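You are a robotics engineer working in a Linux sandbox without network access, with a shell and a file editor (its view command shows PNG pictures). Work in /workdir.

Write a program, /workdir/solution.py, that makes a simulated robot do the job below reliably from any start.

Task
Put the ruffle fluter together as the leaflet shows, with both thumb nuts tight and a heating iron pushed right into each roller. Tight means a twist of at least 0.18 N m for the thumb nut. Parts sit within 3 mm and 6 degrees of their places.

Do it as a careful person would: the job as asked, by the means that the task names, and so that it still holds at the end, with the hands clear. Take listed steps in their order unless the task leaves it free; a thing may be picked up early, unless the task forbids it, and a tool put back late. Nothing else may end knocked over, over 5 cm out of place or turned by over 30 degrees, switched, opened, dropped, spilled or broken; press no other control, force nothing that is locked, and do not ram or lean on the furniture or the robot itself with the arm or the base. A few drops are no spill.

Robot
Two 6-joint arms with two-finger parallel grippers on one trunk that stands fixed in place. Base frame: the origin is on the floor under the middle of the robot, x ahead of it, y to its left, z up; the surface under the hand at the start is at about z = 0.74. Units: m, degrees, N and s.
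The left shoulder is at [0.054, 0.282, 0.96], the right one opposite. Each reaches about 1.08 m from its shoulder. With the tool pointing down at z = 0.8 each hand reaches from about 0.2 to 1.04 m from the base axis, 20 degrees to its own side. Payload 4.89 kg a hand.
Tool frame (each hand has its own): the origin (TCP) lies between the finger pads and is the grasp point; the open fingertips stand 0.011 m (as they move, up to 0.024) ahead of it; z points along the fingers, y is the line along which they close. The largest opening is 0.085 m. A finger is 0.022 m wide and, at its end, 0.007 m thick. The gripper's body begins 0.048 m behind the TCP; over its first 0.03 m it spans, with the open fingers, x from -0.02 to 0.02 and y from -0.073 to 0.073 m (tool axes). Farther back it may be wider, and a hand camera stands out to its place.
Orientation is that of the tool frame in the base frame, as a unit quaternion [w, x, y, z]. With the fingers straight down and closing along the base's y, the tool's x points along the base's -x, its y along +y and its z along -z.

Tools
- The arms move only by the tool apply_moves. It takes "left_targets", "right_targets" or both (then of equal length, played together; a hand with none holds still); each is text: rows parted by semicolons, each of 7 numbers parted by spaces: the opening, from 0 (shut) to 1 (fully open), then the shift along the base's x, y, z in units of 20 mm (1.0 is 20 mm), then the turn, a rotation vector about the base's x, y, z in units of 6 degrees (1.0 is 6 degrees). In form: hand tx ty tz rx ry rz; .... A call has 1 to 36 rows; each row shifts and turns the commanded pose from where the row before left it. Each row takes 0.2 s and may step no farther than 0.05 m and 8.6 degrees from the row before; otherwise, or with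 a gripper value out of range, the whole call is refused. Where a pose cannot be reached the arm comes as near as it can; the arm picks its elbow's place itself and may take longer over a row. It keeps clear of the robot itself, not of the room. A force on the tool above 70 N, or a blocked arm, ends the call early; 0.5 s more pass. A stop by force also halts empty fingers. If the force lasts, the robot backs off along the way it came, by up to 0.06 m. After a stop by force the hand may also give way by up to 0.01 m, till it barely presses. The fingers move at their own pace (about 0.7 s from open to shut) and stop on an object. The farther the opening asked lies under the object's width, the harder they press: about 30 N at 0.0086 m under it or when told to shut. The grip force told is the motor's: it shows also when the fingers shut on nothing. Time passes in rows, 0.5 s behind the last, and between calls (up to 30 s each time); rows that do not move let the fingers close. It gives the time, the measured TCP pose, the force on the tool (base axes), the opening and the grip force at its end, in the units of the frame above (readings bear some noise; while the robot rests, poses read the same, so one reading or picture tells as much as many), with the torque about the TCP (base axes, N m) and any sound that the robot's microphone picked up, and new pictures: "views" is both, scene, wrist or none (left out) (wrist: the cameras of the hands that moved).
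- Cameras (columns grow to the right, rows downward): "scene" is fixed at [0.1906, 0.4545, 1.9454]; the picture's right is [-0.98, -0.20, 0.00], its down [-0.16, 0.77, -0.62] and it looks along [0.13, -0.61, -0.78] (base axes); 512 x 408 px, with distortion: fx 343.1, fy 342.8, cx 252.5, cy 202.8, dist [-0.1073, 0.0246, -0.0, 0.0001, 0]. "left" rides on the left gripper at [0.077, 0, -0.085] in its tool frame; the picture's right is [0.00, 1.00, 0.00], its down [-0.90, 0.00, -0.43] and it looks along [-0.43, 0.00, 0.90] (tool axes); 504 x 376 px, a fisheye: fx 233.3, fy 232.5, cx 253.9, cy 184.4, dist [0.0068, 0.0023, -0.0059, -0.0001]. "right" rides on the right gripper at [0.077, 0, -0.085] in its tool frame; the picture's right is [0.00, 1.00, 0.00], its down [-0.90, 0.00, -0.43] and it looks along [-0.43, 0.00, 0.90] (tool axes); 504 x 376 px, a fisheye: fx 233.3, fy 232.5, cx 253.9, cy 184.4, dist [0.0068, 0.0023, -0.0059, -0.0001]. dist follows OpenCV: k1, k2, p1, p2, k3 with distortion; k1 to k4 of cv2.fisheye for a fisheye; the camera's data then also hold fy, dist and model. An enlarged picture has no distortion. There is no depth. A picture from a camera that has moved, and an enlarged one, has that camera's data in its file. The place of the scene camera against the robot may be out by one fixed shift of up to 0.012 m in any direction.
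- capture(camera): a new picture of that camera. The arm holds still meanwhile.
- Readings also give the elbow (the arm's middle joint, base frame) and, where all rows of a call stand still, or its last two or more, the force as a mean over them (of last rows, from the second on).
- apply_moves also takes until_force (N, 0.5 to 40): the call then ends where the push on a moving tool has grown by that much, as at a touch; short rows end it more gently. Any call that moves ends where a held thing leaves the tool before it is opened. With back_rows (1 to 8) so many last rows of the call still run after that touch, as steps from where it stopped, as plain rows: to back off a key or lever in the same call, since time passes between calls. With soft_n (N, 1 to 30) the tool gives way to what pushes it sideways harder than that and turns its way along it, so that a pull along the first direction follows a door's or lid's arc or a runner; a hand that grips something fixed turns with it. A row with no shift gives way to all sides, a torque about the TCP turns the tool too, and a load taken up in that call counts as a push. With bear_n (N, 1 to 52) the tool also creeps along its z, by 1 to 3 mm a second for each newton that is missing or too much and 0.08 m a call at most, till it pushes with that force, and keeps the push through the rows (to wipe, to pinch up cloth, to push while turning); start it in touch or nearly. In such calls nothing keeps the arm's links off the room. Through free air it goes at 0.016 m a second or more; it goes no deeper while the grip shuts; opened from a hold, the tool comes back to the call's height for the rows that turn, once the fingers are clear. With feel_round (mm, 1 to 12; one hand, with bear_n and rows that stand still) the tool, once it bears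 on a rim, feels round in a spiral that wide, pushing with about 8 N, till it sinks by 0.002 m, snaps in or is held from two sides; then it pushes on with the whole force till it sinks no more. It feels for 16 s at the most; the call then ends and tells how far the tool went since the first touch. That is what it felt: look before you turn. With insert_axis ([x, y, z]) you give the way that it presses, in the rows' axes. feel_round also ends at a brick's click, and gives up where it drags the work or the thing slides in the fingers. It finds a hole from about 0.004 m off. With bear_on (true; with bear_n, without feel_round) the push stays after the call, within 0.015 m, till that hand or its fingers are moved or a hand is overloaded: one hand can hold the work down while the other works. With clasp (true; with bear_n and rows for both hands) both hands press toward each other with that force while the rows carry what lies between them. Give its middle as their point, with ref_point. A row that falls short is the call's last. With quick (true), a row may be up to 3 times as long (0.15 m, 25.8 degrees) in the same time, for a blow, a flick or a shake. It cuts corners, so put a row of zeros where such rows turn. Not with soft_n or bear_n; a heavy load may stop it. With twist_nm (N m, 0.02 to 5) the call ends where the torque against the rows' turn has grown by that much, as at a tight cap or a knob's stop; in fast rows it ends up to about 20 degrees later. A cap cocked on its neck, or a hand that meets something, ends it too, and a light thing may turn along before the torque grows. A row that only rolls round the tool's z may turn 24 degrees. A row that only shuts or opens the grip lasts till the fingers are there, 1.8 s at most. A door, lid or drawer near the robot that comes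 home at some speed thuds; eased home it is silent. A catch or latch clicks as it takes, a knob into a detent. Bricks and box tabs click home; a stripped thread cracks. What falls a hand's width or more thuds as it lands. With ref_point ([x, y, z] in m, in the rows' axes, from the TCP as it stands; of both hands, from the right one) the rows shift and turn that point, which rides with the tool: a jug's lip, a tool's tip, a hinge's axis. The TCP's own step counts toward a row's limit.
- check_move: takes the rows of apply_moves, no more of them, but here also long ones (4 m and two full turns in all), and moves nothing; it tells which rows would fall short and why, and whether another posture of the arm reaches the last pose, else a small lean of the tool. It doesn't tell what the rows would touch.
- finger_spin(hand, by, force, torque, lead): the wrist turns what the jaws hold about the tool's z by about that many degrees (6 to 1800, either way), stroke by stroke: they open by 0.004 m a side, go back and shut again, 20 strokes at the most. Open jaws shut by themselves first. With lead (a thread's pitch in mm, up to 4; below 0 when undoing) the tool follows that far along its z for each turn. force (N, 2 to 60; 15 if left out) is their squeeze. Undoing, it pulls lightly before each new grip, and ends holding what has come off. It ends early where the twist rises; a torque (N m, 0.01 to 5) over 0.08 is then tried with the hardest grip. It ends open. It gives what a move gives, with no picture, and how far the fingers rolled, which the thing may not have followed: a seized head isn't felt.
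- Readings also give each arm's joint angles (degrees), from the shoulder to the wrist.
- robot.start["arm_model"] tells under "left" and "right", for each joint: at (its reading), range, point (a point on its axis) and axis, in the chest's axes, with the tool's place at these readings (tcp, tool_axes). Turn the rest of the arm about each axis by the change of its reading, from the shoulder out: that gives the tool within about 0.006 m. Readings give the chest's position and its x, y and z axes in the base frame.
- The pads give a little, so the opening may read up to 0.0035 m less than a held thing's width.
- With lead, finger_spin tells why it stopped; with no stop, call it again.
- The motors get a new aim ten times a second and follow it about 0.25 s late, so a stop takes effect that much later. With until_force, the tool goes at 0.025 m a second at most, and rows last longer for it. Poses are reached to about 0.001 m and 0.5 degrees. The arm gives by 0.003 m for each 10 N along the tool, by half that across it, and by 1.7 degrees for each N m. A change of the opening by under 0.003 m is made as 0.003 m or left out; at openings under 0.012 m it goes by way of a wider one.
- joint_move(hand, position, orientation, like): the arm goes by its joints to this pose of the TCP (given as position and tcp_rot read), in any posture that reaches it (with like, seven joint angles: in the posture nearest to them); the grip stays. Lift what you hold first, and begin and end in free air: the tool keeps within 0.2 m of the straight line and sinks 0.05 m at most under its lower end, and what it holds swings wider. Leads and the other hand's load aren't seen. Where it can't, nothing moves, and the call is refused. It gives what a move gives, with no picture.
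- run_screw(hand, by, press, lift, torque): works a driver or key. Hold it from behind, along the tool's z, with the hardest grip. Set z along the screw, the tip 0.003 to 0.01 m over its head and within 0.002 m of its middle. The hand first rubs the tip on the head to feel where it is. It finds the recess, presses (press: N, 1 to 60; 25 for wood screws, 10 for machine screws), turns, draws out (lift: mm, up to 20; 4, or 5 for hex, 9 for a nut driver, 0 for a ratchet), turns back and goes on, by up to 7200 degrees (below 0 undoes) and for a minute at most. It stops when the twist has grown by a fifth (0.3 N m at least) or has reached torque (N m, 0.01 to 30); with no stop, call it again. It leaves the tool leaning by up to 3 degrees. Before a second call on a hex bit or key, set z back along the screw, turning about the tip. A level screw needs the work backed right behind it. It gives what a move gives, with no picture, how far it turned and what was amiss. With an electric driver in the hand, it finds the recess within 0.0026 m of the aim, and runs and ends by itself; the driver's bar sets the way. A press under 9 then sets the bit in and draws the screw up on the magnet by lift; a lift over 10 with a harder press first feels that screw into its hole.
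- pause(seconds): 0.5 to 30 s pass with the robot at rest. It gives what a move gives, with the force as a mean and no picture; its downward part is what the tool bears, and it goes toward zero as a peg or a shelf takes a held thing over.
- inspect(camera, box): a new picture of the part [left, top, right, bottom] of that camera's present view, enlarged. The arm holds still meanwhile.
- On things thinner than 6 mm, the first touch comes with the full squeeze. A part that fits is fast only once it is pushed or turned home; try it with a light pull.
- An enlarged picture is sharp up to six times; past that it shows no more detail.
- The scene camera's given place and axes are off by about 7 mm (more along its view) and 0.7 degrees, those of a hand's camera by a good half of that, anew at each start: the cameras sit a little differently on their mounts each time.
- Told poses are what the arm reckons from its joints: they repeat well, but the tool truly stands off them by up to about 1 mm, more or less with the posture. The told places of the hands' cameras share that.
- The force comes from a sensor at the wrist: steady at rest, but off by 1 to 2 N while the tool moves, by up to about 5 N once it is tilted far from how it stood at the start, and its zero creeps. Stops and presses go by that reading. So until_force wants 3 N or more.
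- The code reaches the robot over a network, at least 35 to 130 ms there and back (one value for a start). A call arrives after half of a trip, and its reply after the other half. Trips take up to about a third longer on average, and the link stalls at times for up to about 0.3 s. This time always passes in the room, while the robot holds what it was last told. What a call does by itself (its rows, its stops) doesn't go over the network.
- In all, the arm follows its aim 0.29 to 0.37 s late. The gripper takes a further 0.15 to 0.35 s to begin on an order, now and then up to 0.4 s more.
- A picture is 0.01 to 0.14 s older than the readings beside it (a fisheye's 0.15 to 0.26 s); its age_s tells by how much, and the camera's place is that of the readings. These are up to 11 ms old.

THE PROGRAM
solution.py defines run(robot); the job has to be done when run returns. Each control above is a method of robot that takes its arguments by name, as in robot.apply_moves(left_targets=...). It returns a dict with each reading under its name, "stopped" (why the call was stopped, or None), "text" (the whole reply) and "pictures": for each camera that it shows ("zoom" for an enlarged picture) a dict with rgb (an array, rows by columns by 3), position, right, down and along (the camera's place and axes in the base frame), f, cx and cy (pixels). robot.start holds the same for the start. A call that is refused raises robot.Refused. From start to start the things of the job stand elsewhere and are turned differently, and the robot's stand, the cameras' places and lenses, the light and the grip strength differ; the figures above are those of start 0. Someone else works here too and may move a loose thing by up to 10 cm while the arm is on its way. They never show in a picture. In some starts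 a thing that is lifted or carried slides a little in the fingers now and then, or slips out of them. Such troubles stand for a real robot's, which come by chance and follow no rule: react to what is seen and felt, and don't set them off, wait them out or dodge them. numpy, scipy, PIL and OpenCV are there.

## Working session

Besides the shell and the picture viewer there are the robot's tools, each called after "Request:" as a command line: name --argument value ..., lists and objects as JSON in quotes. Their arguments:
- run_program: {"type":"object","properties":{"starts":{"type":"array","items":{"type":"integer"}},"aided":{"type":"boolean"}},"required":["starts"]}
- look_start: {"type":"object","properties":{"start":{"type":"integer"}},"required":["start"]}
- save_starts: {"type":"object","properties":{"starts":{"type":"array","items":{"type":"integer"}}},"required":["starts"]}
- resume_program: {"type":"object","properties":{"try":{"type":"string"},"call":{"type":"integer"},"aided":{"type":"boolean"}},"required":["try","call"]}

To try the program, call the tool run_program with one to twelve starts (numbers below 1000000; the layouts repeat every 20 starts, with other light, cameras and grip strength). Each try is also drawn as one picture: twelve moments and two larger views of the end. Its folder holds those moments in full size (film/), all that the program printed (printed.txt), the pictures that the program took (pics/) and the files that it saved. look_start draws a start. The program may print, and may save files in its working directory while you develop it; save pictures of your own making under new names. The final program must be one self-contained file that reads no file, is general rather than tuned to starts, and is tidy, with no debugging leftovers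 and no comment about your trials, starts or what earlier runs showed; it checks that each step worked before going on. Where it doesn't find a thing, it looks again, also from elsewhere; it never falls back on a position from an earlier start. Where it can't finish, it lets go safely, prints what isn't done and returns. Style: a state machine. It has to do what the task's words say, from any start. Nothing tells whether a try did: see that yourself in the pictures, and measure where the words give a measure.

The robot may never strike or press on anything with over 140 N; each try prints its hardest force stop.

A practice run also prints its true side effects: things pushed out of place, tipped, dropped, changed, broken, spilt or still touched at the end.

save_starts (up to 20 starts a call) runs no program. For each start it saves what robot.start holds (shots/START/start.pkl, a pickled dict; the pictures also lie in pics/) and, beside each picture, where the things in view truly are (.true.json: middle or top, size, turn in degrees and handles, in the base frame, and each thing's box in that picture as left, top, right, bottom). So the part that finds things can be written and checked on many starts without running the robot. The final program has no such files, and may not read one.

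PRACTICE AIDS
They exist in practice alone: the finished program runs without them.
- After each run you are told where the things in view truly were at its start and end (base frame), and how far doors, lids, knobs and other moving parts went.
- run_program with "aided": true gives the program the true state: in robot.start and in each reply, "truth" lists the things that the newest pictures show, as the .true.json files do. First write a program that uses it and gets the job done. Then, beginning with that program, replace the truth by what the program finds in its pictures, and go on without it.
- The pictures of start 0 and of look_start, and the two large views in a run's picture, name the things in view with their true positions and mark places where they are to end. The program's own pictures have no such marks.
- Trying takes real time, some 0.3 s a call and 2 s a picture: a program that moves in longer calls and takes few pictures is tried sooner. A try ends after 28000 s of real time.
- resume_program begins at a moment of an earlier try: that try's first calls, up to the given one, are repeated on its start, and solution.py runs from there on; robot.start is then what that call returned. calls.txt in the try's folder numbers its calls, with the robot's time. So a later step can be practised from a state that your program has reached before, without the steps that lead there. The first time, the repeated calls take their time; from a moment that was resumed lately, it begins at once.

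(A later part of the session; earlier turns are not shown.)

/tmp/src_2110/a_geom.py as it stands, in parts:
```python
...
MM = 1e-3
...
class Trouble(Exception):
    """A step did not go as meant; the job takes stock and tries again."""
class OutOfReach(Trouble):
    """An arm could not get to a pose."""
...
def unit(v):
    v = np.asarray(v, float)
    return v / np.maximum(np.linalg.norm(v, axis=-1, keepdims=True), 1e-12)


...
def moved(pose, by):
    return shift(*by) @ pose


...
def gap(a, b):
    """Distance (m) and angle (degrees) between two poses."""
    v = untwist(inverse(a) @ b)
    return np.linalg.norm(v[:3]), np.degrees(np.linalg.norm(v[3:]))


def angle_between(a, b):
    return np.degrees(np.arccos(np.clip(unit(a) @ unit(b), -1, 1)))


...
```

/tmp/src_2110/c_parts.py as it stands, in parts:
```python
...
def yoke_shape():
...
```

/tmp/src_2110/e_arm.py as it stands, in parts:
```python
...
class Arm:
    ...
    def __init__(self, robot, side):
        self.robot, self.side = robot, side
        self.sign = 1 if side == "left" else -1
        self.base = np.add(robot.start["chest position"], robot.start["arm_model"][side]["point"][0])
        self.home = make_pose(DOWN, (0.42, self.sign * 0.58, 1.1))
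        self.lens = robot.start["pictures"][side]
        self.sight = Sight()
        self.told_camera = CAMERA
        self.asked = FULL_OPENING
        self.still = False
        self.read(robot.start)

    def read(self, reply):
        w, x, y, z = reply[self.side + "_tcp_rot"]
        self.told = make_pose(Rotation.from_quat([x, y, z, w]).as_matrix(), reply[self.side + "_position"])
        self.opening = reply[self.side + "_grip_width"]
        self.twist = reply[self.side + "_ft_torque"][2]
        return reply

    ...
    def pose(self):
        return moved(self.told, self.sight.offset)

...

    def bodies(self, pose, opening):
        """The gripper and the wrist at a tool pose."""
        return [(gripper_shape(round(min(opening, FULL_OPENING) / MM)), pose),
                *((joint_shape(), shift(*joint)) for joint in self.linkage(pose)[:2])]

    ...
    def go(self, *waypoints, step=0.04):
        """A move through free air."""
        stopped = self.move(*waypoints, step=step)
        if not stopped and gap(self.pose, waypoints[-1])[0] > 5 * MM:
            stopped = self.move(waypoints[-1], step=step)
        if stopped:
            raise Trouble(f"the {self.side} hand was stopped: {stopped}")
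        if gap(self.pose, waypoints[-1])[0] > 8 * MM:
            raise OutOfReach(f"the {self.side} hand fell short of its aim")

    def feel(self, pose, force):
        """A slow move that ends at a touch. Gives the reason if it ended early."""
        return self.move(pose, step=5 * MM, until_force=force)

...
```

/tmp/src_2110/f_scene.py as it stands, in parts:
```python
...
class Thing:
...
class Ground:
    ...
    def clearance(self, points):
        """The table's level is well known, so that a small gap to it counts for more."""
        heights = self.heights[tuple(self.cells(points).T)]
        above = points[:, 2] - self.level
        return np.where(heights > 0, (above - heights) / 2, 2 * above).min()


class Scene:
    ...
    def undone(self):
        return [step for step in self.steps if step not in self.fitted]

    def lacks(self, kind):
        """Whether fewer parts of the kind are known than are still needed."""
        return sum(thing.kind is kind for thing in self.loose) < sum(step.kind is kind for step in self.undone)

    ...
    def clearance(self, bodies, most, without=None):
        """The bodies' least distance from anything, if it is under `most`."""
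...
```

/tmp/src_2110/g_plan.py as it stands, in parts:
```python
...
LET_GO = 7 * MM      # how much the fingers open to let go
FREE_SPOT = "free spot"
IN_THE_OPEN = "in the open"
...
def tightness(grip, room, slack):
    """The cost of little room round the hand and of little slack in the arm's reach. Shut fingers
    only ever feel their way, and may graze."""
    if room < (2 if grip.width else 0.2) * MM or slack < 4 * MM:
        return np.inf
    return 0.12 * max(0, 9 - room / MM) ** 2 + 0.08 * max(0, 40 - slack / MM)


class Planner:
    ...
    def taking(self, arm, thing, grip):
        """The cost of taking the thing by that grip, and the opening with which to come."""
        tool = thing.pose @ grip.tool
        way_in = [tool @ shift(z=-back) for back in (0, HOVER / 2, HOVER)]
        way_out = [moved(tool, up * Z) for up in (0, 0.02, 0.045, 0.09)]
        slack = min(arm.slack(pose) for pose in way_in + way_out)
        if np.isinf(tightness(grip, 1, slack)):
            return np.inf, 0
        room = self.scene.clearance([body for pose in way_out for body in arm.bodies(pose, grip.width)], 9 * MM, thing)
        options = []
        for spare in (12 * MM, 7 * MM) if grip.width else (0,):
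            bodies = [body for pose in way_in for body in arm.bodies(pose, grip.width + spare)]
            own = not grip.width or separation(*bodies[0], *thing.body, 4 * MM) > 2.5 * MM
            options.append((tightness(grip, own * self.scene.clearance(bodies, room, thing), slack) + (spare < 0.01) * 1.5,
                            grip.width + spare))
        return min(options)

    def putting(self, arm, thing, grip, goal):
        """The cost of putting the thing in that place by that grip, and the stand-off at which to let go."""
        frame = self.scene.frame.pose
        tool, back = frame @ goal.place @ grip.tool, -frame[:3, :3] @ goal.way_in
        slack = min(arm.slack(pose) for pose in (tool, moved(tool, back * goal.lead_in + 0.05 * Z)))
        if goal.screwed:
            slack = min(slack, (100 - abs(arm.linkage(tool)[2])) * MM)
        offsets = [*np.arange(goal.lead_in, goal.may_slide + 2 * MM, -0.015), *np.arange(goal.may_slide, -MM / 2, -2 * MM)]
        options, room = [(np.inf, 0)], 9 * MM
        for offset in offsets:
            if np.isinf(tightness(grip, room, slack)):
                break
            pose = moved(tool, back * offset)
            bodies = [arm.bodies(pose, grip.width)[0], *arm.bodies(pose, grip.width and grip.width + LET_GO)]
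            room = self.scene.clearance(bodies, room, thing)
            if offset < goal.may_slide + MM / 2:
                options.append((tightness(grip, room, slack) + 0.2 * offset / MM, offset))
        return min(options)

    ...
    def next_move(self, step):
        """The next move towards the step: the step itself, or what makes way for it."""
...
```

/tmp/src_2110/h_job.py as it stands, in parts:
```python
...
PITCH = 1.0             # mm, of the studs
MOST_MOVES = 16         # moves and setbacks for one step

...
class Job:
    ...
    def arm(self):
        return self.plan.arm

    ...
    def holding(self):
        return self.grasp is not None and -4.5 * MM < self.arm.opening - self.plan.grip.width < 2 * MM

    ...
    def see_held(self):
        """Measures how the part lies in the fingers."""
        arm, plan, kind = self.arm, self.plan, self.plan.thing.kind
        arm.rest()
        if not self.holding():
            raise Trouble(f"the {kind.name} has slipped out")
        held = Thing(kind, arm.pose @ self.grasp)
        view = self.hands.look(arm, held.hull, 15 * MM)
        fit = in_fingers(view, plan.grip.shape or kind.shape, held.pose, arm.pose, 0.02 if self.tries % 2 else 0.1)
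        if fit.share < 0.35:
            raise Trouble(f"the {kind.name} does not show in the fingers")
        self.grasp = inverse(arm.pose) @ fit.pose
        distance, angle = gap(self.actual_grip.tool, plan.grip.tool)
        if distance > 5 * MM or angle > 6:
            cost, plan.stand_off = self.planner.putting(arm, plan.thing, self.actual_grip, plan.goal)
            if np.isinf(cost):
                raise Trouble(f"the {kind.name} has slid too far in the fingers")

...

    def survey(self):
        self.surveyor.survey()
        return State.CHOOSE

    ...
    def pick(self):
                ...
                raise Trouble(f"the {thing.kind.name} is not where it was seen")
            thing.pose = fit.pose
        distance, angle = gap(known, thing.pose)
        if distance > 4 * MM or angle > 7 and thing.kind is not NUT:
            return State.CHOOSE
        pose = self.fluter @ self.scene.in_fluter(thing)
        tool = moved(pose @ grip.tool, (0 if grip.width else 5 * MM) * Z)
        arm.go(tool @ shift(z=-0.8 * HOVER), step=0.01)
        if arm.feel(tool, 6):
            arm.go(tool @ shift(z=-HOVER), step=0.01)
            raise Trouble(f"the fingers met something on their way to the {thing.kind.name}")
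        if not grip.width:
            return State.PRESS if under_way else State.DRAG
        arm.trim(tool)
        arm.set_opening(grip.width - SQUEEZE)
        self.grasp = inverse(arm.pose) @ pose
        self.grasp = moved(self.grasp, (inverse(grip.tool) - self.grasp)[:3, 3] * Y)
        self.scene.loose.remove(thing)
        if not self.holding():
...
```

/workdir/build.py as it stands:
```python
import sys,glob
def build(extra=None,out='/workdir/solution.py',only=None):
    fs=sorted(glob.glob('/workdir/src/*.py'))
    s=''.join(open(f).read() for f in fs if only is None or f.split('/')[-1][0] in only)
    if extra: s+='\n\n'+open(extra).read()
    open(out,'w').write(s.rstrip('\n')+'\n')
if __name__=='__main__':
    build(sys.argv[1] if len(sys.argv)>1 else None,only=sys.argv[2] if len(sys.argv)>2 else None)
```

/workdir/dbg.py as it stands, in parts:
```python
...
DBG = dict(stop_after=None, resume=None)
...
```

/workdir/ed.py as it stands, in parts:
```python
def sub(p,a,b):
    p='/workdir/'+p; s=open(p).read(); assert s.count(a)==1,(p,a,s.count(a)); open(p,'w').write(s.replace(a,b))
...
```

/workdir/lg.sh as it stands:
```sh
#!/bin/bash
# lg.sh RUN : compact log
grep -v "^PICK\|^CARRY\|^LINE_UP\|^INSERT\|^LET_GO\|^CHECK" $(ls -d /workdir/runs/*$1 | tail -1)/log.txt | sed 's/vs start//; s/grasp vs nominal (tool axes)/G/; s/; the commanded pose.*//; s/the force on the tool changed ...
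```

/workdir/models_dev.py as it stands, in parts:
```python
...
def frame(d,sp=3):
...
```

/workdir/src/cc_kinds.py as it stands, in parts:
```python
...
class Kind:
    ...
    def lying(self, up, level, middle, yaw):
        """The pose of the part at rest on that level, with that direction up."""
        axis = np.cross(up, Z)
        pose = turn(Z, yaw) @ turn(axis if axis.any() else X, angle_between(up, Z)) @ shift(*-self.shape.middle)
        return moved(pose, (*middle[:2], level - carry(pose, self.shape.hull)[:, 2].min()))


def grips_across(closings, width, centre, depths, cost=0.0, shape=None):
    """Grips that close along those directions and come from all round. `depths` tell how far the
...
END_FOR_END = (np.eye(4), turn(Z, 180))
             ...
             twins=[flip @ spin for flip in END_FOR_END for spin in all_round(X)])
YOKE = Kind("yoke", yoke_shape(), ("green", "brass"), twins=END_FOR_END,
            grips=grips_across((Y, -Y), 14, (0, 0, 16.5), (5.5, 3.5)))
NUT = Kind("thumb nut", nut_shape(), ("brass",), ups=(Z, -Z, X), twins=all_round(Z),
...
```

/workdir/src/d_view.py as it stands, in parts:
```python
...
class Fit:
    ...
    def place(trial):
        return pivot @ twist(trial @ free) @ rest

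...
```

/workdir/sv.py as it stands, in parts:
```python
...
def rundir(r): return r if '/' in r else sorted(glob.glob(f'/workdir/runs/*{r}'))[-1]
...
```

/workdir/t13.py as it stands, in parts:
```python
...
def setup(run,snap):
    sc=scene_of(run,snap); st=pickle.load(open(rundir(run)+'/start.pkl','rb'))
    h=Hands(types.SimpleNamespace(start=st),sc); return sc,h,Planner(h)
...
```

View /workdir/v/a.png

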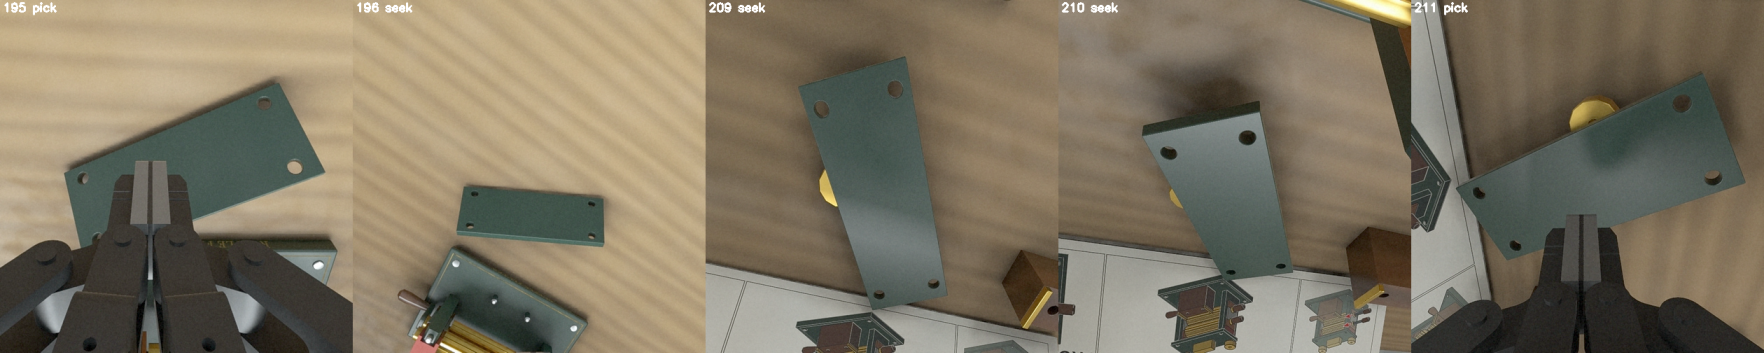

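```bash
cd /workdir; python3 - <<'E'
from ed import *
sub('src/cc_kinds.py','''YOKE = Kind("yoke", yoke_shape(), ("green", "brass"), twins=END_FOR_END,
            grips=grips_across((Y, -Y), 14, (0, 0, 16.5), (5.5, 3.5)))''','''# A yoke that lies on its handle is stood on an edge, from where it tips the right way up.
YOKE = Kind("yoke", yoke_shape(), ("green", "brass"), twins=END_FOR_END,
            ups=(Z, -Z, unit(Y - 1.04 * Z), unit(X + 0.6 * Z), unit(Y + 0.8 * Z)),
            grips=grips_across((Y, -Y), 14, (0, 0, 16.5), (5.5, 3.5))
            + grips_across((Y, -Y), 53.8, (0, 0, 3.4), (9, 5), cost=10)
            + [grip for y in (-20, 20) for grip in grips_across((Z, -Z), 6.8, (0, y, 3.4), (5,), cost=10)])''')
sub('src/e_arm.py','''        self.still = False
        self.read(robot.start)''','''        self.still = False
        self.missed = []    # tool poses that it could not get to, or at which it got no grip
        self.read(robot.start)''')
sub('src/e_arm.py','''    def bodies(self, pose, opening):''','''    def misses(self, pose):
        return sum(distance < 0.06 and angle < 25 for distance, angle in (gap(pose, other) for other in self.missed))

    def bodies(self, pose, opening):''')
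sub('src/e_arm.py','''            raise OutOfReach(f"the''','''            self.missed.append(waypoints[-1])
            raise OutOfReach(f"the''')
sub('src/g_plan.py','''FREE_SPOT = "free spot"''','''MISS = 15            # the cost of a pose for each time that it has failed
FREE_SPOT = "free spot"''')
sub('src/g_plan.py','''            options.append((tightness(grip, own * self.scene.clearance(bodies, room, thing), slack) + (spare < 0.01) * 1.5,
                            grip.width + spare))''','''            cost = tightness(grip, own * self.scene.clearance(bodies, room, thing), slack)
            options.append((cost + (spare < 0.01) * 1.5 + MISS * arm.misses(tool), grip.width + spare))''')
sub('src/g_plan.py','''        options, room = [(np.inf, 0)], 9 * MM
''','''        options, room, misses = [(np.inf, 0)], 9 * MM, arm.misses(moved(tool, back * goal.lead_in))
''')
sub('src/g_plan.py','''+ 0.2 * offset / MM, offset))''','''+ 0.2 * offset / MM + MISS * misses, offset))''')
sub('src/h_job.py','''        if arm.feel(tool, 6):
''','''        if arm.feel(tool, 6):
            arm.missed.append(tool)
''')
sub('src/h_job.py','''        if not self.holding():
            raise Trouble(f"the fingers did not shut''','''        if not self.holding():
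            arm.missed.append(tool)
            raise Trouble(f"the fingers did not shut''')
sub('src/h_job.py','MOST_MOVES = 16         # moves and setbacks for one step','MOST_MOVES = 30         # moves and setbacks for one step; a survey counts as three')
sub('src/h_job.py','''    def survey(self):
''','''    def survey(self):
        self.moves += 3
''')
E
cat > t41.py <<'E'
from t13 import *
def chain(run,snap,kind,pose=None):
    sc,h,pl=setup(run,snap)
    t=[t for t in sc.loose if t.kind is kind][0]
    if pose: t.pose=kind.lying(pose[0],sc.level,np.array(pose[1]),pose[2])
    for i in range(3):
        t0=time.time()
        try: p=pl.next_move(sc.undone[0])
        except Trouble as e: print(' ',e); break
        print(' ',p.arm.side,p.thing.kind.name,p.goal.name,round(p.goal.cost),'cost',round(p.cost,1),np.round(p.grip.tool[:3,3]/MM,1),round(p.grip.width/MM),'up',np.round(p.goal.place[2,:3],2),'tilts',round(angle_between(-Z,(t.pose@p.grip.tool)[:3,2])),round(angle_between(-Z,(p.goal.place@p.grip.tool)[:3,2])),'cpu',round(time.time()-t0),flush=True)
        p.thing.pose=sc.frame.pose@p.goal.place
        if p.goal.name!=FREE_SPOT or kind is YOKE and p.goal.cost<25: break
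if __name__=='__main__':
  import glob
  last=lambda r,k=1: sorted(int(f.split('/')[-1][:-4]) for f in glob.glob(rundir(r)+'/snap/*'))[-k]
  for r,k,xy in (('039_start141',2,(0.505,0.015)),('039_start155',2,(0.72,0.2))):
    for up,yaw in ((-Z,127),(-Z,27),(YOKE.ups[2],127),(YOKE.ups[2],20),(YOKE.ups[2],200)):
        print(r,np.round(up,2),yaw); chain(r,last(r,k),YOKE,(up,xy,yaw))
E
python3 t41.py
```

```text
039_start141 [-0. -0. -1.] 127Traceback (most recent call last):
  File "/workdir/t41.py", line 18, in <module>
    print(r,np.round(up,2),yaw); chain(r,last(r,k),YOKE,(up,xy,yaw))
                                 ~~~~~^^^^^^^^^^^^^^^^^^^^^^^^^^^^^^
  File "/workdir/t41.py", line 4, in chain
    t=[t for t in sc.loose if t.kind is kind][0]
      ~~~~~~~~~~~~~~~~~~~~~~~~~~~~~~~~~~~~~~~^^^
IndexError: list index out of range
```

```bash
cd /workdir; python3 - <<'E'
s=open('t41.py').read()
s=s.replace("    t=[t for t in sc.loose if t.kind is kind][0]\n","    if sc.lacks(kind): sc.loose.append(Thing(kind,None))\n    t=[t for t in sc.loose if t.kind is kind][0]\n")
open('t41.py','w').write(s)
E
python3 t41.py
```

```text
039_start141 [-0. -0. -1.] 127
  right yoke in the open 35 cost 43.0 [ -1.4 -10.  -28. ] 0 up [ 0.  0. -1.] tilts 25 25 cpu 7
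039_start141 [-0. -0. -1.] 27
  right yoke in the open 35 cost 43.0 [ -9.6   3.1 -28. ] 0 up [ 0.  0. -1.] tilts 25 25 cpu 6
039_start141 [ 0.    0.69 -0.72] 127
  left yoke in the open 35 cost 44.1 [ -2.1  35.6 -31. ] 0 up [ 0.    0.69 -0.72] tilts 40 40 cpu 8
039_start141 [ 0.    0.69 -0.72] 20
  left yoke free spot 17 cost 41.9 [-9.5 36.5  3.4] 7 up [0.   0.78 0.62] tilts 53 47 cpu 0
039_start141 [ 0.    0.69 -0.72] 200
  right yoke in the open 35 cost 38.7 [  9.2  43.2 -23.2] 0 up [ 0.    0.69 -0.72] tilts 25 25 cpu 9
039_start155 [-0. -0. -1.] 127
  right feed block free spot 0 cost 3.3 [ 0.   0.  50.7] 72 up [0. 0. 1.] tilts 180 0 cpu 3
039_start155 [-0. -0. -1.] 27
  left yoke free spot 60 cost 73.5 [ 2.9  0.  -7.3] 54 up [ 0.  0. -1.] tilts 15 15 cpu 2
  left yoke free spot 20 cost 43.8 [ 9.6  0.  -2.1] 54 up [0.86 0.   0.51] tilts 60 61 cpu 0
039_start155 [ 0.    0.69 -0.72] 127
  left yoke free spot 17 cost 32.9 [ 0.  39.   3.4] 7 up [0.   0.78 0.62] tilts 46 39 cpu 0
039_start155 [ 0.    0.69 -0.72] 20
  left feed block free spot 0 cost 9.3 [ 0.  -6.1 49.8] 72 up [0. 0. 1.] tilts 151 15 cpu 3
039_start155 [ 0.    0.69 -0.72] 200
  left yoke free spot 17 cost 33.2 [ 0.  39.   3.4] 7 up [0.   0.78 0.62] tilts 46 39 cpu 0
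```

```bash
cd /workdir; for r in 141 155; do grep -A400 "DROP yoke" runs/039_start$r/log.txt | grep "^CHOOSE\|   plan" | head -4 | cut -c1-150; done; grep -n "def go" -B1 -A3 src/e_arm.py | head -5; grep -A3 "^CHOOSE call 431" runs/038_start125/log.txt | head -2; grep "^CHOOSE call 852" runs/038_start130/log.txt
```

```text
CHOOSE call 878 view 188 t 2094.7 yoke
   plan right yoke [0.513, 0.003, 0.76] -> yoke tilts 5 0 grip [-0.0, 0.0, 35.1] [-1.0, 0.0, -0.0] open 26.0 standoff 0.0 cost 0.0 goalcost 0.0 cpu 0.
CHOOSE call 897 view 194 t 2140.8 yoke
   plan right yoke [0.505, 0.001, 0.765] -> in the open tilts 0 0 grip [-0.3, 28.4, -24.0] [-0.43, 0.9, 0.06] open 0.0 standoff 0.0 cost 36.2 goalcost
CHOOSE call 809 view 177 t 1686.5 yoke
   plan right thumb nut [0.831, -0.155, 0.748] -> free spot tilts 0 0 grip [0.0, -0.0, 28.7] [0.87, -0.5, -0.0] open 37.4 standoff 0.0 cost 0.0 goalco
CHOOSE call 835 view 181 t 1759.7 yoke
   plan right feed block [0.837, -0.013, 0.768] -> free spot tilts 15 15 grip [0.0, 6.1, 49.8] [0.0, 0.97, -0.26] open 83.8 standoff 0.0 cost 4.2 goal
106-
107:    def go(self, *waypoints, step=0.04):
108-        """A move through free air."""
109-        stopped = self.move(*waypoints, step=step)
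110-        if not stopped and gap(self.pose, waypoints[-1])[0] > 5 * MM:
CHOOSE call 431 view 106 t 887.8 plain roller
   !!! Trouble no plain roller is to be seen
CHOOSE call 852 view 173 t 2012.9 upper heating iron
```

```bash
cd /workdir; grep -A400 "DROP yoke" runs/039_start155/log.txt | grep -B1 "   plan.*yoke.*-> yoke" | head -2 | cut -c1-100; cat > dbg_opts.py <<'E'
DBG.update(most_time=7000, more=1, most_rounds=3, resumes=[('039_start141',878),('039_start155',CALL155),('038_start126',707),('038_start130',852),('039_start142',341)])
E
c=$(grep -A400 "DROP yoke" runs/039_start155/log.txt | grep -B1 "   plan.*yoke.*-> yoke" | head -1 | awk '{print $3}'); sed -i "s/CALL155/$c/" dbg_opts.py; cat dbg_opts.py; python3 build.py dbg.py
```

```text
CHOOSE call 854 view 187 t 1832.3 yoke
   plan right yoke [0.854, -0.07, 0.774] -> yoke tilts 0 0 grip [0.0, 0.0, 35.1] [1.0, 0.0, -0.0] op
DBG.update(most_time=7000, more=1, most_rounds=3, resumes=[('039_start141',878),('039_start155',854),('038_start126',707),('038_start130',852),('039_start142',341)])
```

Request:
resume_program --try "039_start141" --call 878 --aided true

```text
start 141: the program ran to its end; ended at 2350 s after 100 calls; force stops 0; side effects: none; picture: runs/040_start141/film.png
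truly, at the start (base frame, m): half bearing middle [0.549, 0.324, 0.748], turned -46.0 degrees; half bearing middle [0.621, 0.164, 0.748], turned -74.0 degrees; double bearing middle [0.718, 0.256, 0.755], turned -120.0 degrees; rubber buffer middle [0.558, 0.2, 0.747], turned 11.0 degrees; half bearing middle [0.639, 0.238, 0.748], turned 69.0 degrees; half bearing middle [0.527, 0.1, 0.748], turned -89.0 degrees; double bearing middle [0.372, 0.203, 0.755], turned -69.0 degrees; rubber buffer middle [0.442, 0.387, 0.747], turned -113.0 degrees; crank roller middle [0.497, -0.057, 0.755], turned 84.0 degrees; plain roller middle [0.697, -0.254, 0.784], turned -87.0 degrees; heating iron middle [0.749, -0.237, 0.774], turned -87.0 degrees; heating iron middle [0.794, -0.235, 0.774], turned -87.0 degrees; fluter yoke middle [0.847, 0.336, 0.753], turned -169.0 degrees; feed block middle [0.766, 0.16, 0.767], turned -42.0 degrees; thumb nut middle [0.712, -0.014, 0.748], turned -66.0 degrees; thumb nut middle [0.814, -0.095, 0.748], turned -162.0 degrees
truly, at the end (base frame, m): half bearing middle [0.65, -0.028, 0.828], turned 90.0 degrees; half bearing middle [0.65, -0.028, 0.782], turned 90.0 degrees; double bearing middle [0.65, -0.028, 0.805], turned 90.0 degrees; rubber buffer middle [0.65, -0.028, 0.843], turned -90.0 degrees; half bearing middle [0.65, 0.088, 0.782], turned 90.0 degrees; half bearing middle [0.65, 0.088, 0.828], turned -90.0 degrees; double bearing middle [0.65, 0.088, 0.805], turned 90.0 degrees; rubber buffer middle [0.65, 0.088, 0.843], turned -90.0 degrees; crank roller middle [0.65, 0.011, 0.779], turned -90.0 degrees; plain roller middle [0.65, 0.029, 0.82], turned -90.0 degrees; heating iron middle [0.749, -0.237, 0.774], turned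 -87.0 degrees; heating iron middle [0.794, -0.235, 0.774], turned -87.0 degrees; fluter yoke middle [0.651, 0.03, 0.863], turned 90.0 degrees; feed block middle [0.766, 0.16, 0.767], turned -42.0 degrees; thumb nut middle [0.712, -0.014, 0.748], turned -66.0 degrees; thumb nut middle [0.814, -0.095, 0.748], turned -162.0 degrees
PICK: the yoke is not where it was seen
CHECK: the yoke is not to be seen in its place
Not done: left thumb nut, right thumb nut, feed block, lower heating iron, upper heating iron
calls 100 views 25 clock 2349.8 real 365 cpu 158 MB 167
```

Request:
resume_program --try "038_start126" --call 707 --aided true

```text
start 126: the program ran to its end; ended at 2095 s after 189 calls; force stops 0; side effects: none; picture: runs/041_start126/film.png
truly, at the start (base frame, m): half bearing middle [0.783, 0.03, 0.748], turned 76.0 degrees; half bearing middle [0.551, 0.004, 0.748], turned -57.0 degrees; double bearing middle [0.693, 0.332, 0.755], turned 21.0 degrees; rubber buffer middle [0.822, -0.055, 0.747], turned -125.0 degrees; half bearing middle [0.599, 0.231, 0.748], turned 30.0 degrees; half bearing middle [0.529, 0.053, 0.748], turned -64.0 degrees; double bearing middle [0.504, 0.29, 0.755], turned 88.0 degrees; rubber buffer middle [0.8, 0.077, 0.747], turned -63.0 degrees; crank roller middle [0.479, -0.216, 0.755], turned -112.0 degrees; plain roller middle [0.769, -0.301, 0.784], turned -109.0 degrees; heating iron middle [0.823, -0.304, 0.774], turned -109.0 degrees; heating iron middle [0.866, -0.318, 0.774], turned -109.0 degrees; fluter yoke middle [0.867, 0.268, 0.753], turned 36.0 degrees; feed block middle [0.679, 0.107, 0.767], turned -77.0 degrees; thumb nut middle [0.833, 0.023, 0.748], turned 86.0 degrees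; thumb nut middle [0.827, -0.161, 0.748], turned 7.0 degrees
truly, at the end (base frame, m): half bearing middle [0.7, -0.012, 0.782], turned 90.0 degrees; half bearing middle [0.7, -0.011, 0.828], turned 90.0 degrees; double bearing middle [0.7, -0.011, 0.805], turned -90.0 degrees; rubber buffer middle [0.7, -0.011, 0.842], turned 90.0 degrees; half bearing middle [0.7, -0.127, 0.828], turned 90.0 degrees; half bearing middle [0.7, -0.127, 0.782], turned 90.0 degrees; double bearing middle [0.7, -0.128, 0.805], turned -90.0 degrees; rubber buffer middle [0.7, -0.127, 0.842], turned 90.0 degrees; crank roller middle [0.7, -0.089, 0.779], turned -90.0 degrees; plain roller middle [0.7, -0.07, 0.819], turned 90.0 degrees; heating iron middle [0.823, -0.304, 0.774], turned -109.0 degrees; heating iron middle [0.866, -0.318, 0.774], turned -109.0 degrees; fluter yoke middle [0.701, -0.069, 0.863], turned -90.0 degrees; feed block middle [0.679, 0.107, 0.767], turned -77.0 degrees; thumb nut middle [0.719, -0.012, 0.864], turned -161.0 degrees; thumb nut middle [0.719, -0.128, 0.864], turned 109.0 degrees
PICK: the fingers did not shut on the thumb nut
Not done: feed block, lower heating iron, upper heating iron
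calls 189 views 27 clock 2095.3 real 645 cpu 120 MB 160
```

```bash
cd /workdir; for r in 040_start141 041_start126; do ./lg.sh $r | grep "plan\|!!!\|true\|last loose\|opening" | cut -c1-170; done
```

```text
   plan right yoke [0.513 0.003 0.76] -> yoke tilts 5 0 grip [0 0 35.1] [1.0 0 0] open 26.0 standoff 0 cost 0 goalcost 0 cpu 0.1
   !!! Trouble the yoke is not where it was seen
   true fluter yoke [0.517 0.004 0.754] 116.0 135
   last loose yoke [0.5174 0.0053 0.7556] up [0.01 0.71 -0.7] q 0.89
   plan right yoke [0.517 0.005 0.756] -> free spot tilts 51 47 grip [9.5 36.5 3.4] [-0.87 0.5 0] open 18.8 standoff 0 cost 35.5 goalcost 17.1 cpu 0.4
   opening 6.8 G [0.7 0 0.3] [0.1 0.2 0.3]
   opening 6.8 G [0.2 0.3 0.3] [-0.2 -1.2 0]
   opening 6.8 G [0.8 1.3 0.4] [0.5 0.2 0.4]
   true fluter yoke [0.439 0.021 0.753] 0 0
   last loose yoke [0.4395 0.0225 0.7537] up [0 0 1.0] q 0.84
   plan right yoke [0.44 0.023 0.754] -> yoke tilts 0 0 grip [0 0 35.1] [1.0 0 0] open 26.0 standoff 0 cost 0 goalcost 0 cpu 0
   opening 13.9 G [-0.8 0 0] [0.1 -0.2 0.1]
   opening 13.9 G [-0.6 1.1 0.3] [-0.2 0 -0.1]
   opening 13.9 G [-0.7 0.1 0.6] [0.2 -0.7 0.1]
   plan left thumb nut [0.808 -0.015 0.749] -> free spot tilts 1 0 grip [0 0 -12.7] [-0.5 0.87 0] open 37.4 standoff 0 cost 61.6 goalcost 60.0 cpu 6.8
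   opening 24.8 G [-0.6 0 -0.5] [0.1 -0.1 0.1]
   opening 24.8 G [-0.7 -0.7 -0.6] [0.5 -1.0 0.1]
   opening 24.8 G [-0.7 -0.5 -1.1] [1.0 -0.5 0.2]
   plan right thumb nut [0.78 0.095 0.749] -> free spot tilts 45 47 grip [16.8 -4.5 -7.4] [0.68 -0.18 0.71] open 37.4 standoff 2.0 cost 44.6 goalcost 30.0 cpu 1.8
   !!! Trouble the fingers did not shut on the thumb nut
   opening 16.4 G [0.7 0 0.7] [0 0 -0.1]
   last loose thumb nut [0.7778 0.1062 0.7487] up [0.02 -0.01 -1.0] q 0.88
   plan left thumb nut [0.778 0.106 0.749] -> free spot tilts 1 0 grip [0 0 -12.7] [0.87 0.5 0] open 37.4 standoff 0 cost 61.6 goalcost 60.0 cpu 6.4
   opening 26.0 G [-0.4 0 0.1] [0.3 0 0]
   opening 26.0 G [-0.5 -0.6 -0.1] [-0.2 -0.6 -0.3]
   opening 26.0 G [-0.6 0.3 -0.7] [-0.3 -0.3 -0.3]
   plan left thumb nut [0.78 0.095 0.749] -> free spot tilts 44 45 grip [17.4 0 -7.4] [0.71 0 0.71] open 37.4 standoff 0 cost 42.5 goalcost 30.0 cpu 1.8
   opening 25.2 G [-0.1 0 -0.1] [0 0 -0.2]
   opening 25.2 G [-0.1 0.9 0] [-0.6 0 0.2]
   opening 24.8 G [1.4 -0.9 1.5] [-0.3 -1.9 0]
   plan right thumb nut [0.778 0.094 0.753] -> free spot tilts 31 60 grip [20.6 -5.5 22.3] [-0.48 0.13 0.87] open 37.4 standoff 2.0 cost 12.1 goalcost 0 cpu 2.9
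   opening 24.8 G [-0.3 -0.1 -0.1] [-0.4 -0.4 -0.2]
   opening 24.8 G [-0.2 -0.5 0] [0.2 0 -0.7]
   opening 24.8 G [-1.8 -0.2 -0.9] [0 0.1 -0.8]
   plan right thumb nut [0.78 0.095 0.749] -> right thumb nut tilts 1 0 grip [0 0 30.7] [-0.26 0.97 0] open 37.4 standoff 0 cost 2.3 goalcost 0 cpu 5.1
   opening 26.0 G [0.4 0 0] [0 0.1 -0.4]
   opening 26.0 G [0.1 1.1 0.3] [0.4 -2.0 -0.5]
   opening 26.0 G [0 -0.5 -0.2] [0.4 -1.9 -0.5]
```

Request:
resume_program --try "039_start155" --call 854 --aided true

```text
start 155: the program ran to its end; ended at 2162 s after 136 calls; force stops 0; side effects: none; picture: runs/042_start155/film.png
truly, at the start (base frame, m): half bearing middle [0.484, 0.015, 0.748], turned -138.0 degrees; half bearing middle [0.59, -0.038, 0.748], turned -83.0 degrees; double bearing middle [0.75, 0.023, 0.755], turned 156.0 degrees; rubber buffer middle [0.595, -0.099, 0.747], turned 138.0 degrees; half bearing middle [0.662, 0.06, 0.748], turned 175.0 degrees; half bearing middle [0.604, 0.0, 0.748], turned -92.0 degrees; double bearing middle [0.681, -0.002, 0.755], turned 112.0 degrees; rubber buffer middle [0.599, 0.16, 0.747], turned 39.0 degrees; crank roller middle [0.499, -0.172, 0.755], turned 99.0 degrees; plain roller middle [0.792, -0.322, 0.784], turned -72.0 degrees; heating iron middle [0.837, -0.291, 0.774], turned -72.0 degrees; heating iron middle [0.88, -0.276, 0.774], turned -72.0 degrees; fluter yoke middle [0.853, 0.128, 0.753], turned -115.0 degrees; feed block middle [0.837, -0.013, 0.767], turned -115.0 degrees; thumb nut middle [0.847, -0.097, 0.748], turned -63.0 degrees; thumb nut middle [0.83, -0.156, 0.748], turned -100.0 degrees
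truly, at the end (base frame, m): half bearing middle [0.7, -0.061, 0.828], turned 90.0 degrees; half bearing middle [0.7, -0.178, 0.782], turned 90.0 degrees; double bearing middle [0.7, -0.178, 0.805], turned -90.0 degrees; rubber buffer middle [0.7, -0.178, 0.843], turned 91.0 degrees; half bearing middle [0.7, -0.061, 0.782], turned -90.0 degrees; half bearing middle [0.7, -0.178, 0.828], turned -90.0 degrees; double bearing middle [0.7, -0.061, 0.805], turned -90.0 degrees; rubber buffer middle [0.7, -0.062, 0.843], turned 90.0 degrees; crank roller middle [0.7, -0.139, 0.779], turned -90.0 degrees; plain roller middle [0.7, -0.119, 0.82], turned -90.0 degrees; heating iron middle [0.837, -0.291, 0.774], turned -72.0 degrees; heating iron middle [0.88, -0.276, 0.774], turned -72.0 degrees; fluter yoke middle [0.701, -0.12, 0.863], turned -90.0 degrees; feed block middle [0.885, 0.068, 0.767], turned -93.0 degrees; thumb nut middle [0.851, -0.099, 0.748], turned -64.0 degrees; thumb nut middle [0.765, 0.055, 0.748], turned 35.0 degrees
PICK: the fingers did not shut on the yoke
CHECK: the yoke is not to be seen in its place
Not done: left thumb nut, right thumb nut, feed block, lower heating iron, upper heating iron
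calls 136 views 29 clock 2162.0 real 416 cpu 183 MB 168
```

Request:
resume_program --try "038_start130" --call 852 --aided true

```text
start 130: the program ran to its end; ended at 2319 s after 119 calls; force stops 0; side effects: none; picture: runs/043_start130/film.png
truly, at the start (base frame, m): half bearing middle [0.783, 0.088, 0.748], turned -169.0 degrees; half bearing middle [0.478, 0.179, 0.748], turned -111.0 degrees; double bearing middle [0.413, 0.285, 0.755], turned -51.0 degrees; rubber buffer middle [0.759, 0.388, 0.747], turned 12.0 degrees; half bearing middle [0.517, 0.119, 0.748], turned 86.0 degrees; half bearing middle [0.465, 0.085, 0.748], turned -81.0 degrees; double bearing middle [0.844, 0.223, 0.755], turned -173.0 degrees; rubber buffer middle [0.495, 0.302, 0.747], turned 30.0 degrees; crank roller middle [0.668, -0.099, 0.755], turned 5.0 degrees; plain roller middle [0.643, -0.249, 0.784], turned -87.0 degrees; heating iron middle [0.695, -0.231, 0.774], turned -87.0 degrees; heating iron middle [0.74, -0.229, 0.774], turned -87.0 degrees; fluter yoke middle [0.691, 0.219, 0.753], turned -97.0 degrees; feed block middle [0.796, 0.151, 0.767], turned -165.0 degrees; thumb nut middle [0.728, 0.052, 0.748], turned -45.0 degrees; thumb nut middle [0.804, -0.039, 0.748], turned -19.0 degrees
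truly, at the end (base frame, m): half bearing middle [0.65, -0.028, 0.782], turned 90.0 degrees; half bearing middle [0.65, -0.028, 0.828], turned -90.0 degrees; double bearing middle [0.65, -0.028, 0.805], turned -90.0 degrees; rubber buffer middle [0.65, 0.088, 0.842], turned -90.0 degrees; half bearing middle [0.65, 0.088, 0.782], turned 90.0 degrees; half bearing middle [0.65, 0.088, 0.828], turned 90.0 degrees; double bearing middle [0.65, 0.088, 0.805], turned -90.0 degrees; rubber buffer middle [0.65, -0.028, 0.842], turned 90.0 degrees; crank roller middle [0.649, 0.01, 0.779], turned -90.0 degrees; plain roller middle [0.65, 0.029, 0.819], turned -90.0 degrees; heating iron middle [0.65, 0.064, 0.819], turned -90.0 degrees; heating iron middle [0.65, 0.064, 0.789], turned -90.0 degrees; fluter yoke middle [0.651, 0.031, 0.863], turned 90.0 degrees; feed block middle [0.605, 0.03, 0.779], turned 90.0 degrees; thumb nut middle [0.669, -0.028, 0.864], turned -101.0 degrees; thumb nut middle [0.669, 0.088, 0.864], turned 167.0 degrees
CHOOSE: no heating iron is to be seen
The fluter is put together.
calls 119 views 34 clock 2319.1 real 350 cpu 140 MB 402
```

```bash
cd /workdir && ls && cat build.py && cat dbg_opts.py && wc -l src/*.py
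```

```text
build.py
chk.py
dbg.py
dbg_opts.py
dev.py
drops.py
ed.py
exp1.py
fit_frame.py
fit_frame2.py
fit_frame3.py
fit_parts.py
lg.sh
lib0.py
models_dev.py
mont.py
ortho.py
pics
runs
shots
slides.py
solution.py
src
start0
sv.py
t1.py
t10.py
t11.py
t12.py
t13.py
t14.py
t15.py
t16.py
t17.py
t18.py
t19.py
t2.py
t20.py
t21.py
t22.py
t23.py
t24.py
t25.py
t26.py
t27.py
t28.py
t29.py
t29_after.txt
t29_before.txt
t3.py
t30.py
t31.py
t32.py
t33.py
t34.py
t35.py
t36.py
t37.py
t38.py
t39.py
t4.py
t40.py
t41.py
t42.py
t5.py
t6.py
t7.py
t8.py
t9.py
t_survey.py
tile.py
tl.py
tri.py
truth.py
v
import sys,glob
def build(extra=None,out='/workdir/solution.py',only=None):
    fs=sorted(glob.glob('/workdir/src/*.py'))
    s=''.join(open(f).read() for f in fs if only is None or f.split('/')[-1][0] in only)
    if extra: s+='\n\n'+open(extra).read()
    open(out,'w').write(s.rstrip('\n')+'\n')
if __name__=='__main__':
    build(sys.argv[1] if len(sys.argv)>1 else None,only=sys.argv[2] if len(sys.argv)>2 else None)
DBG.update(most_time=7000, more=1, most_rounds=3, resumes=[('039_start141',878),('039_start155',854),('038_start126',707),('038_start130',852),('039_start142',341)])
   107 src/a_geom.py
   136 src/b_shape.py
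   180 src/c_parts.py
   154 src/cc_kinds.py
   377 src/d_view.py
   189 src/e_arm.py
   240 src/f_scene.py
   320 src/ff_survey.py
   186 src/g_plan.py
   345 src/h_job.py
  2234 total
```

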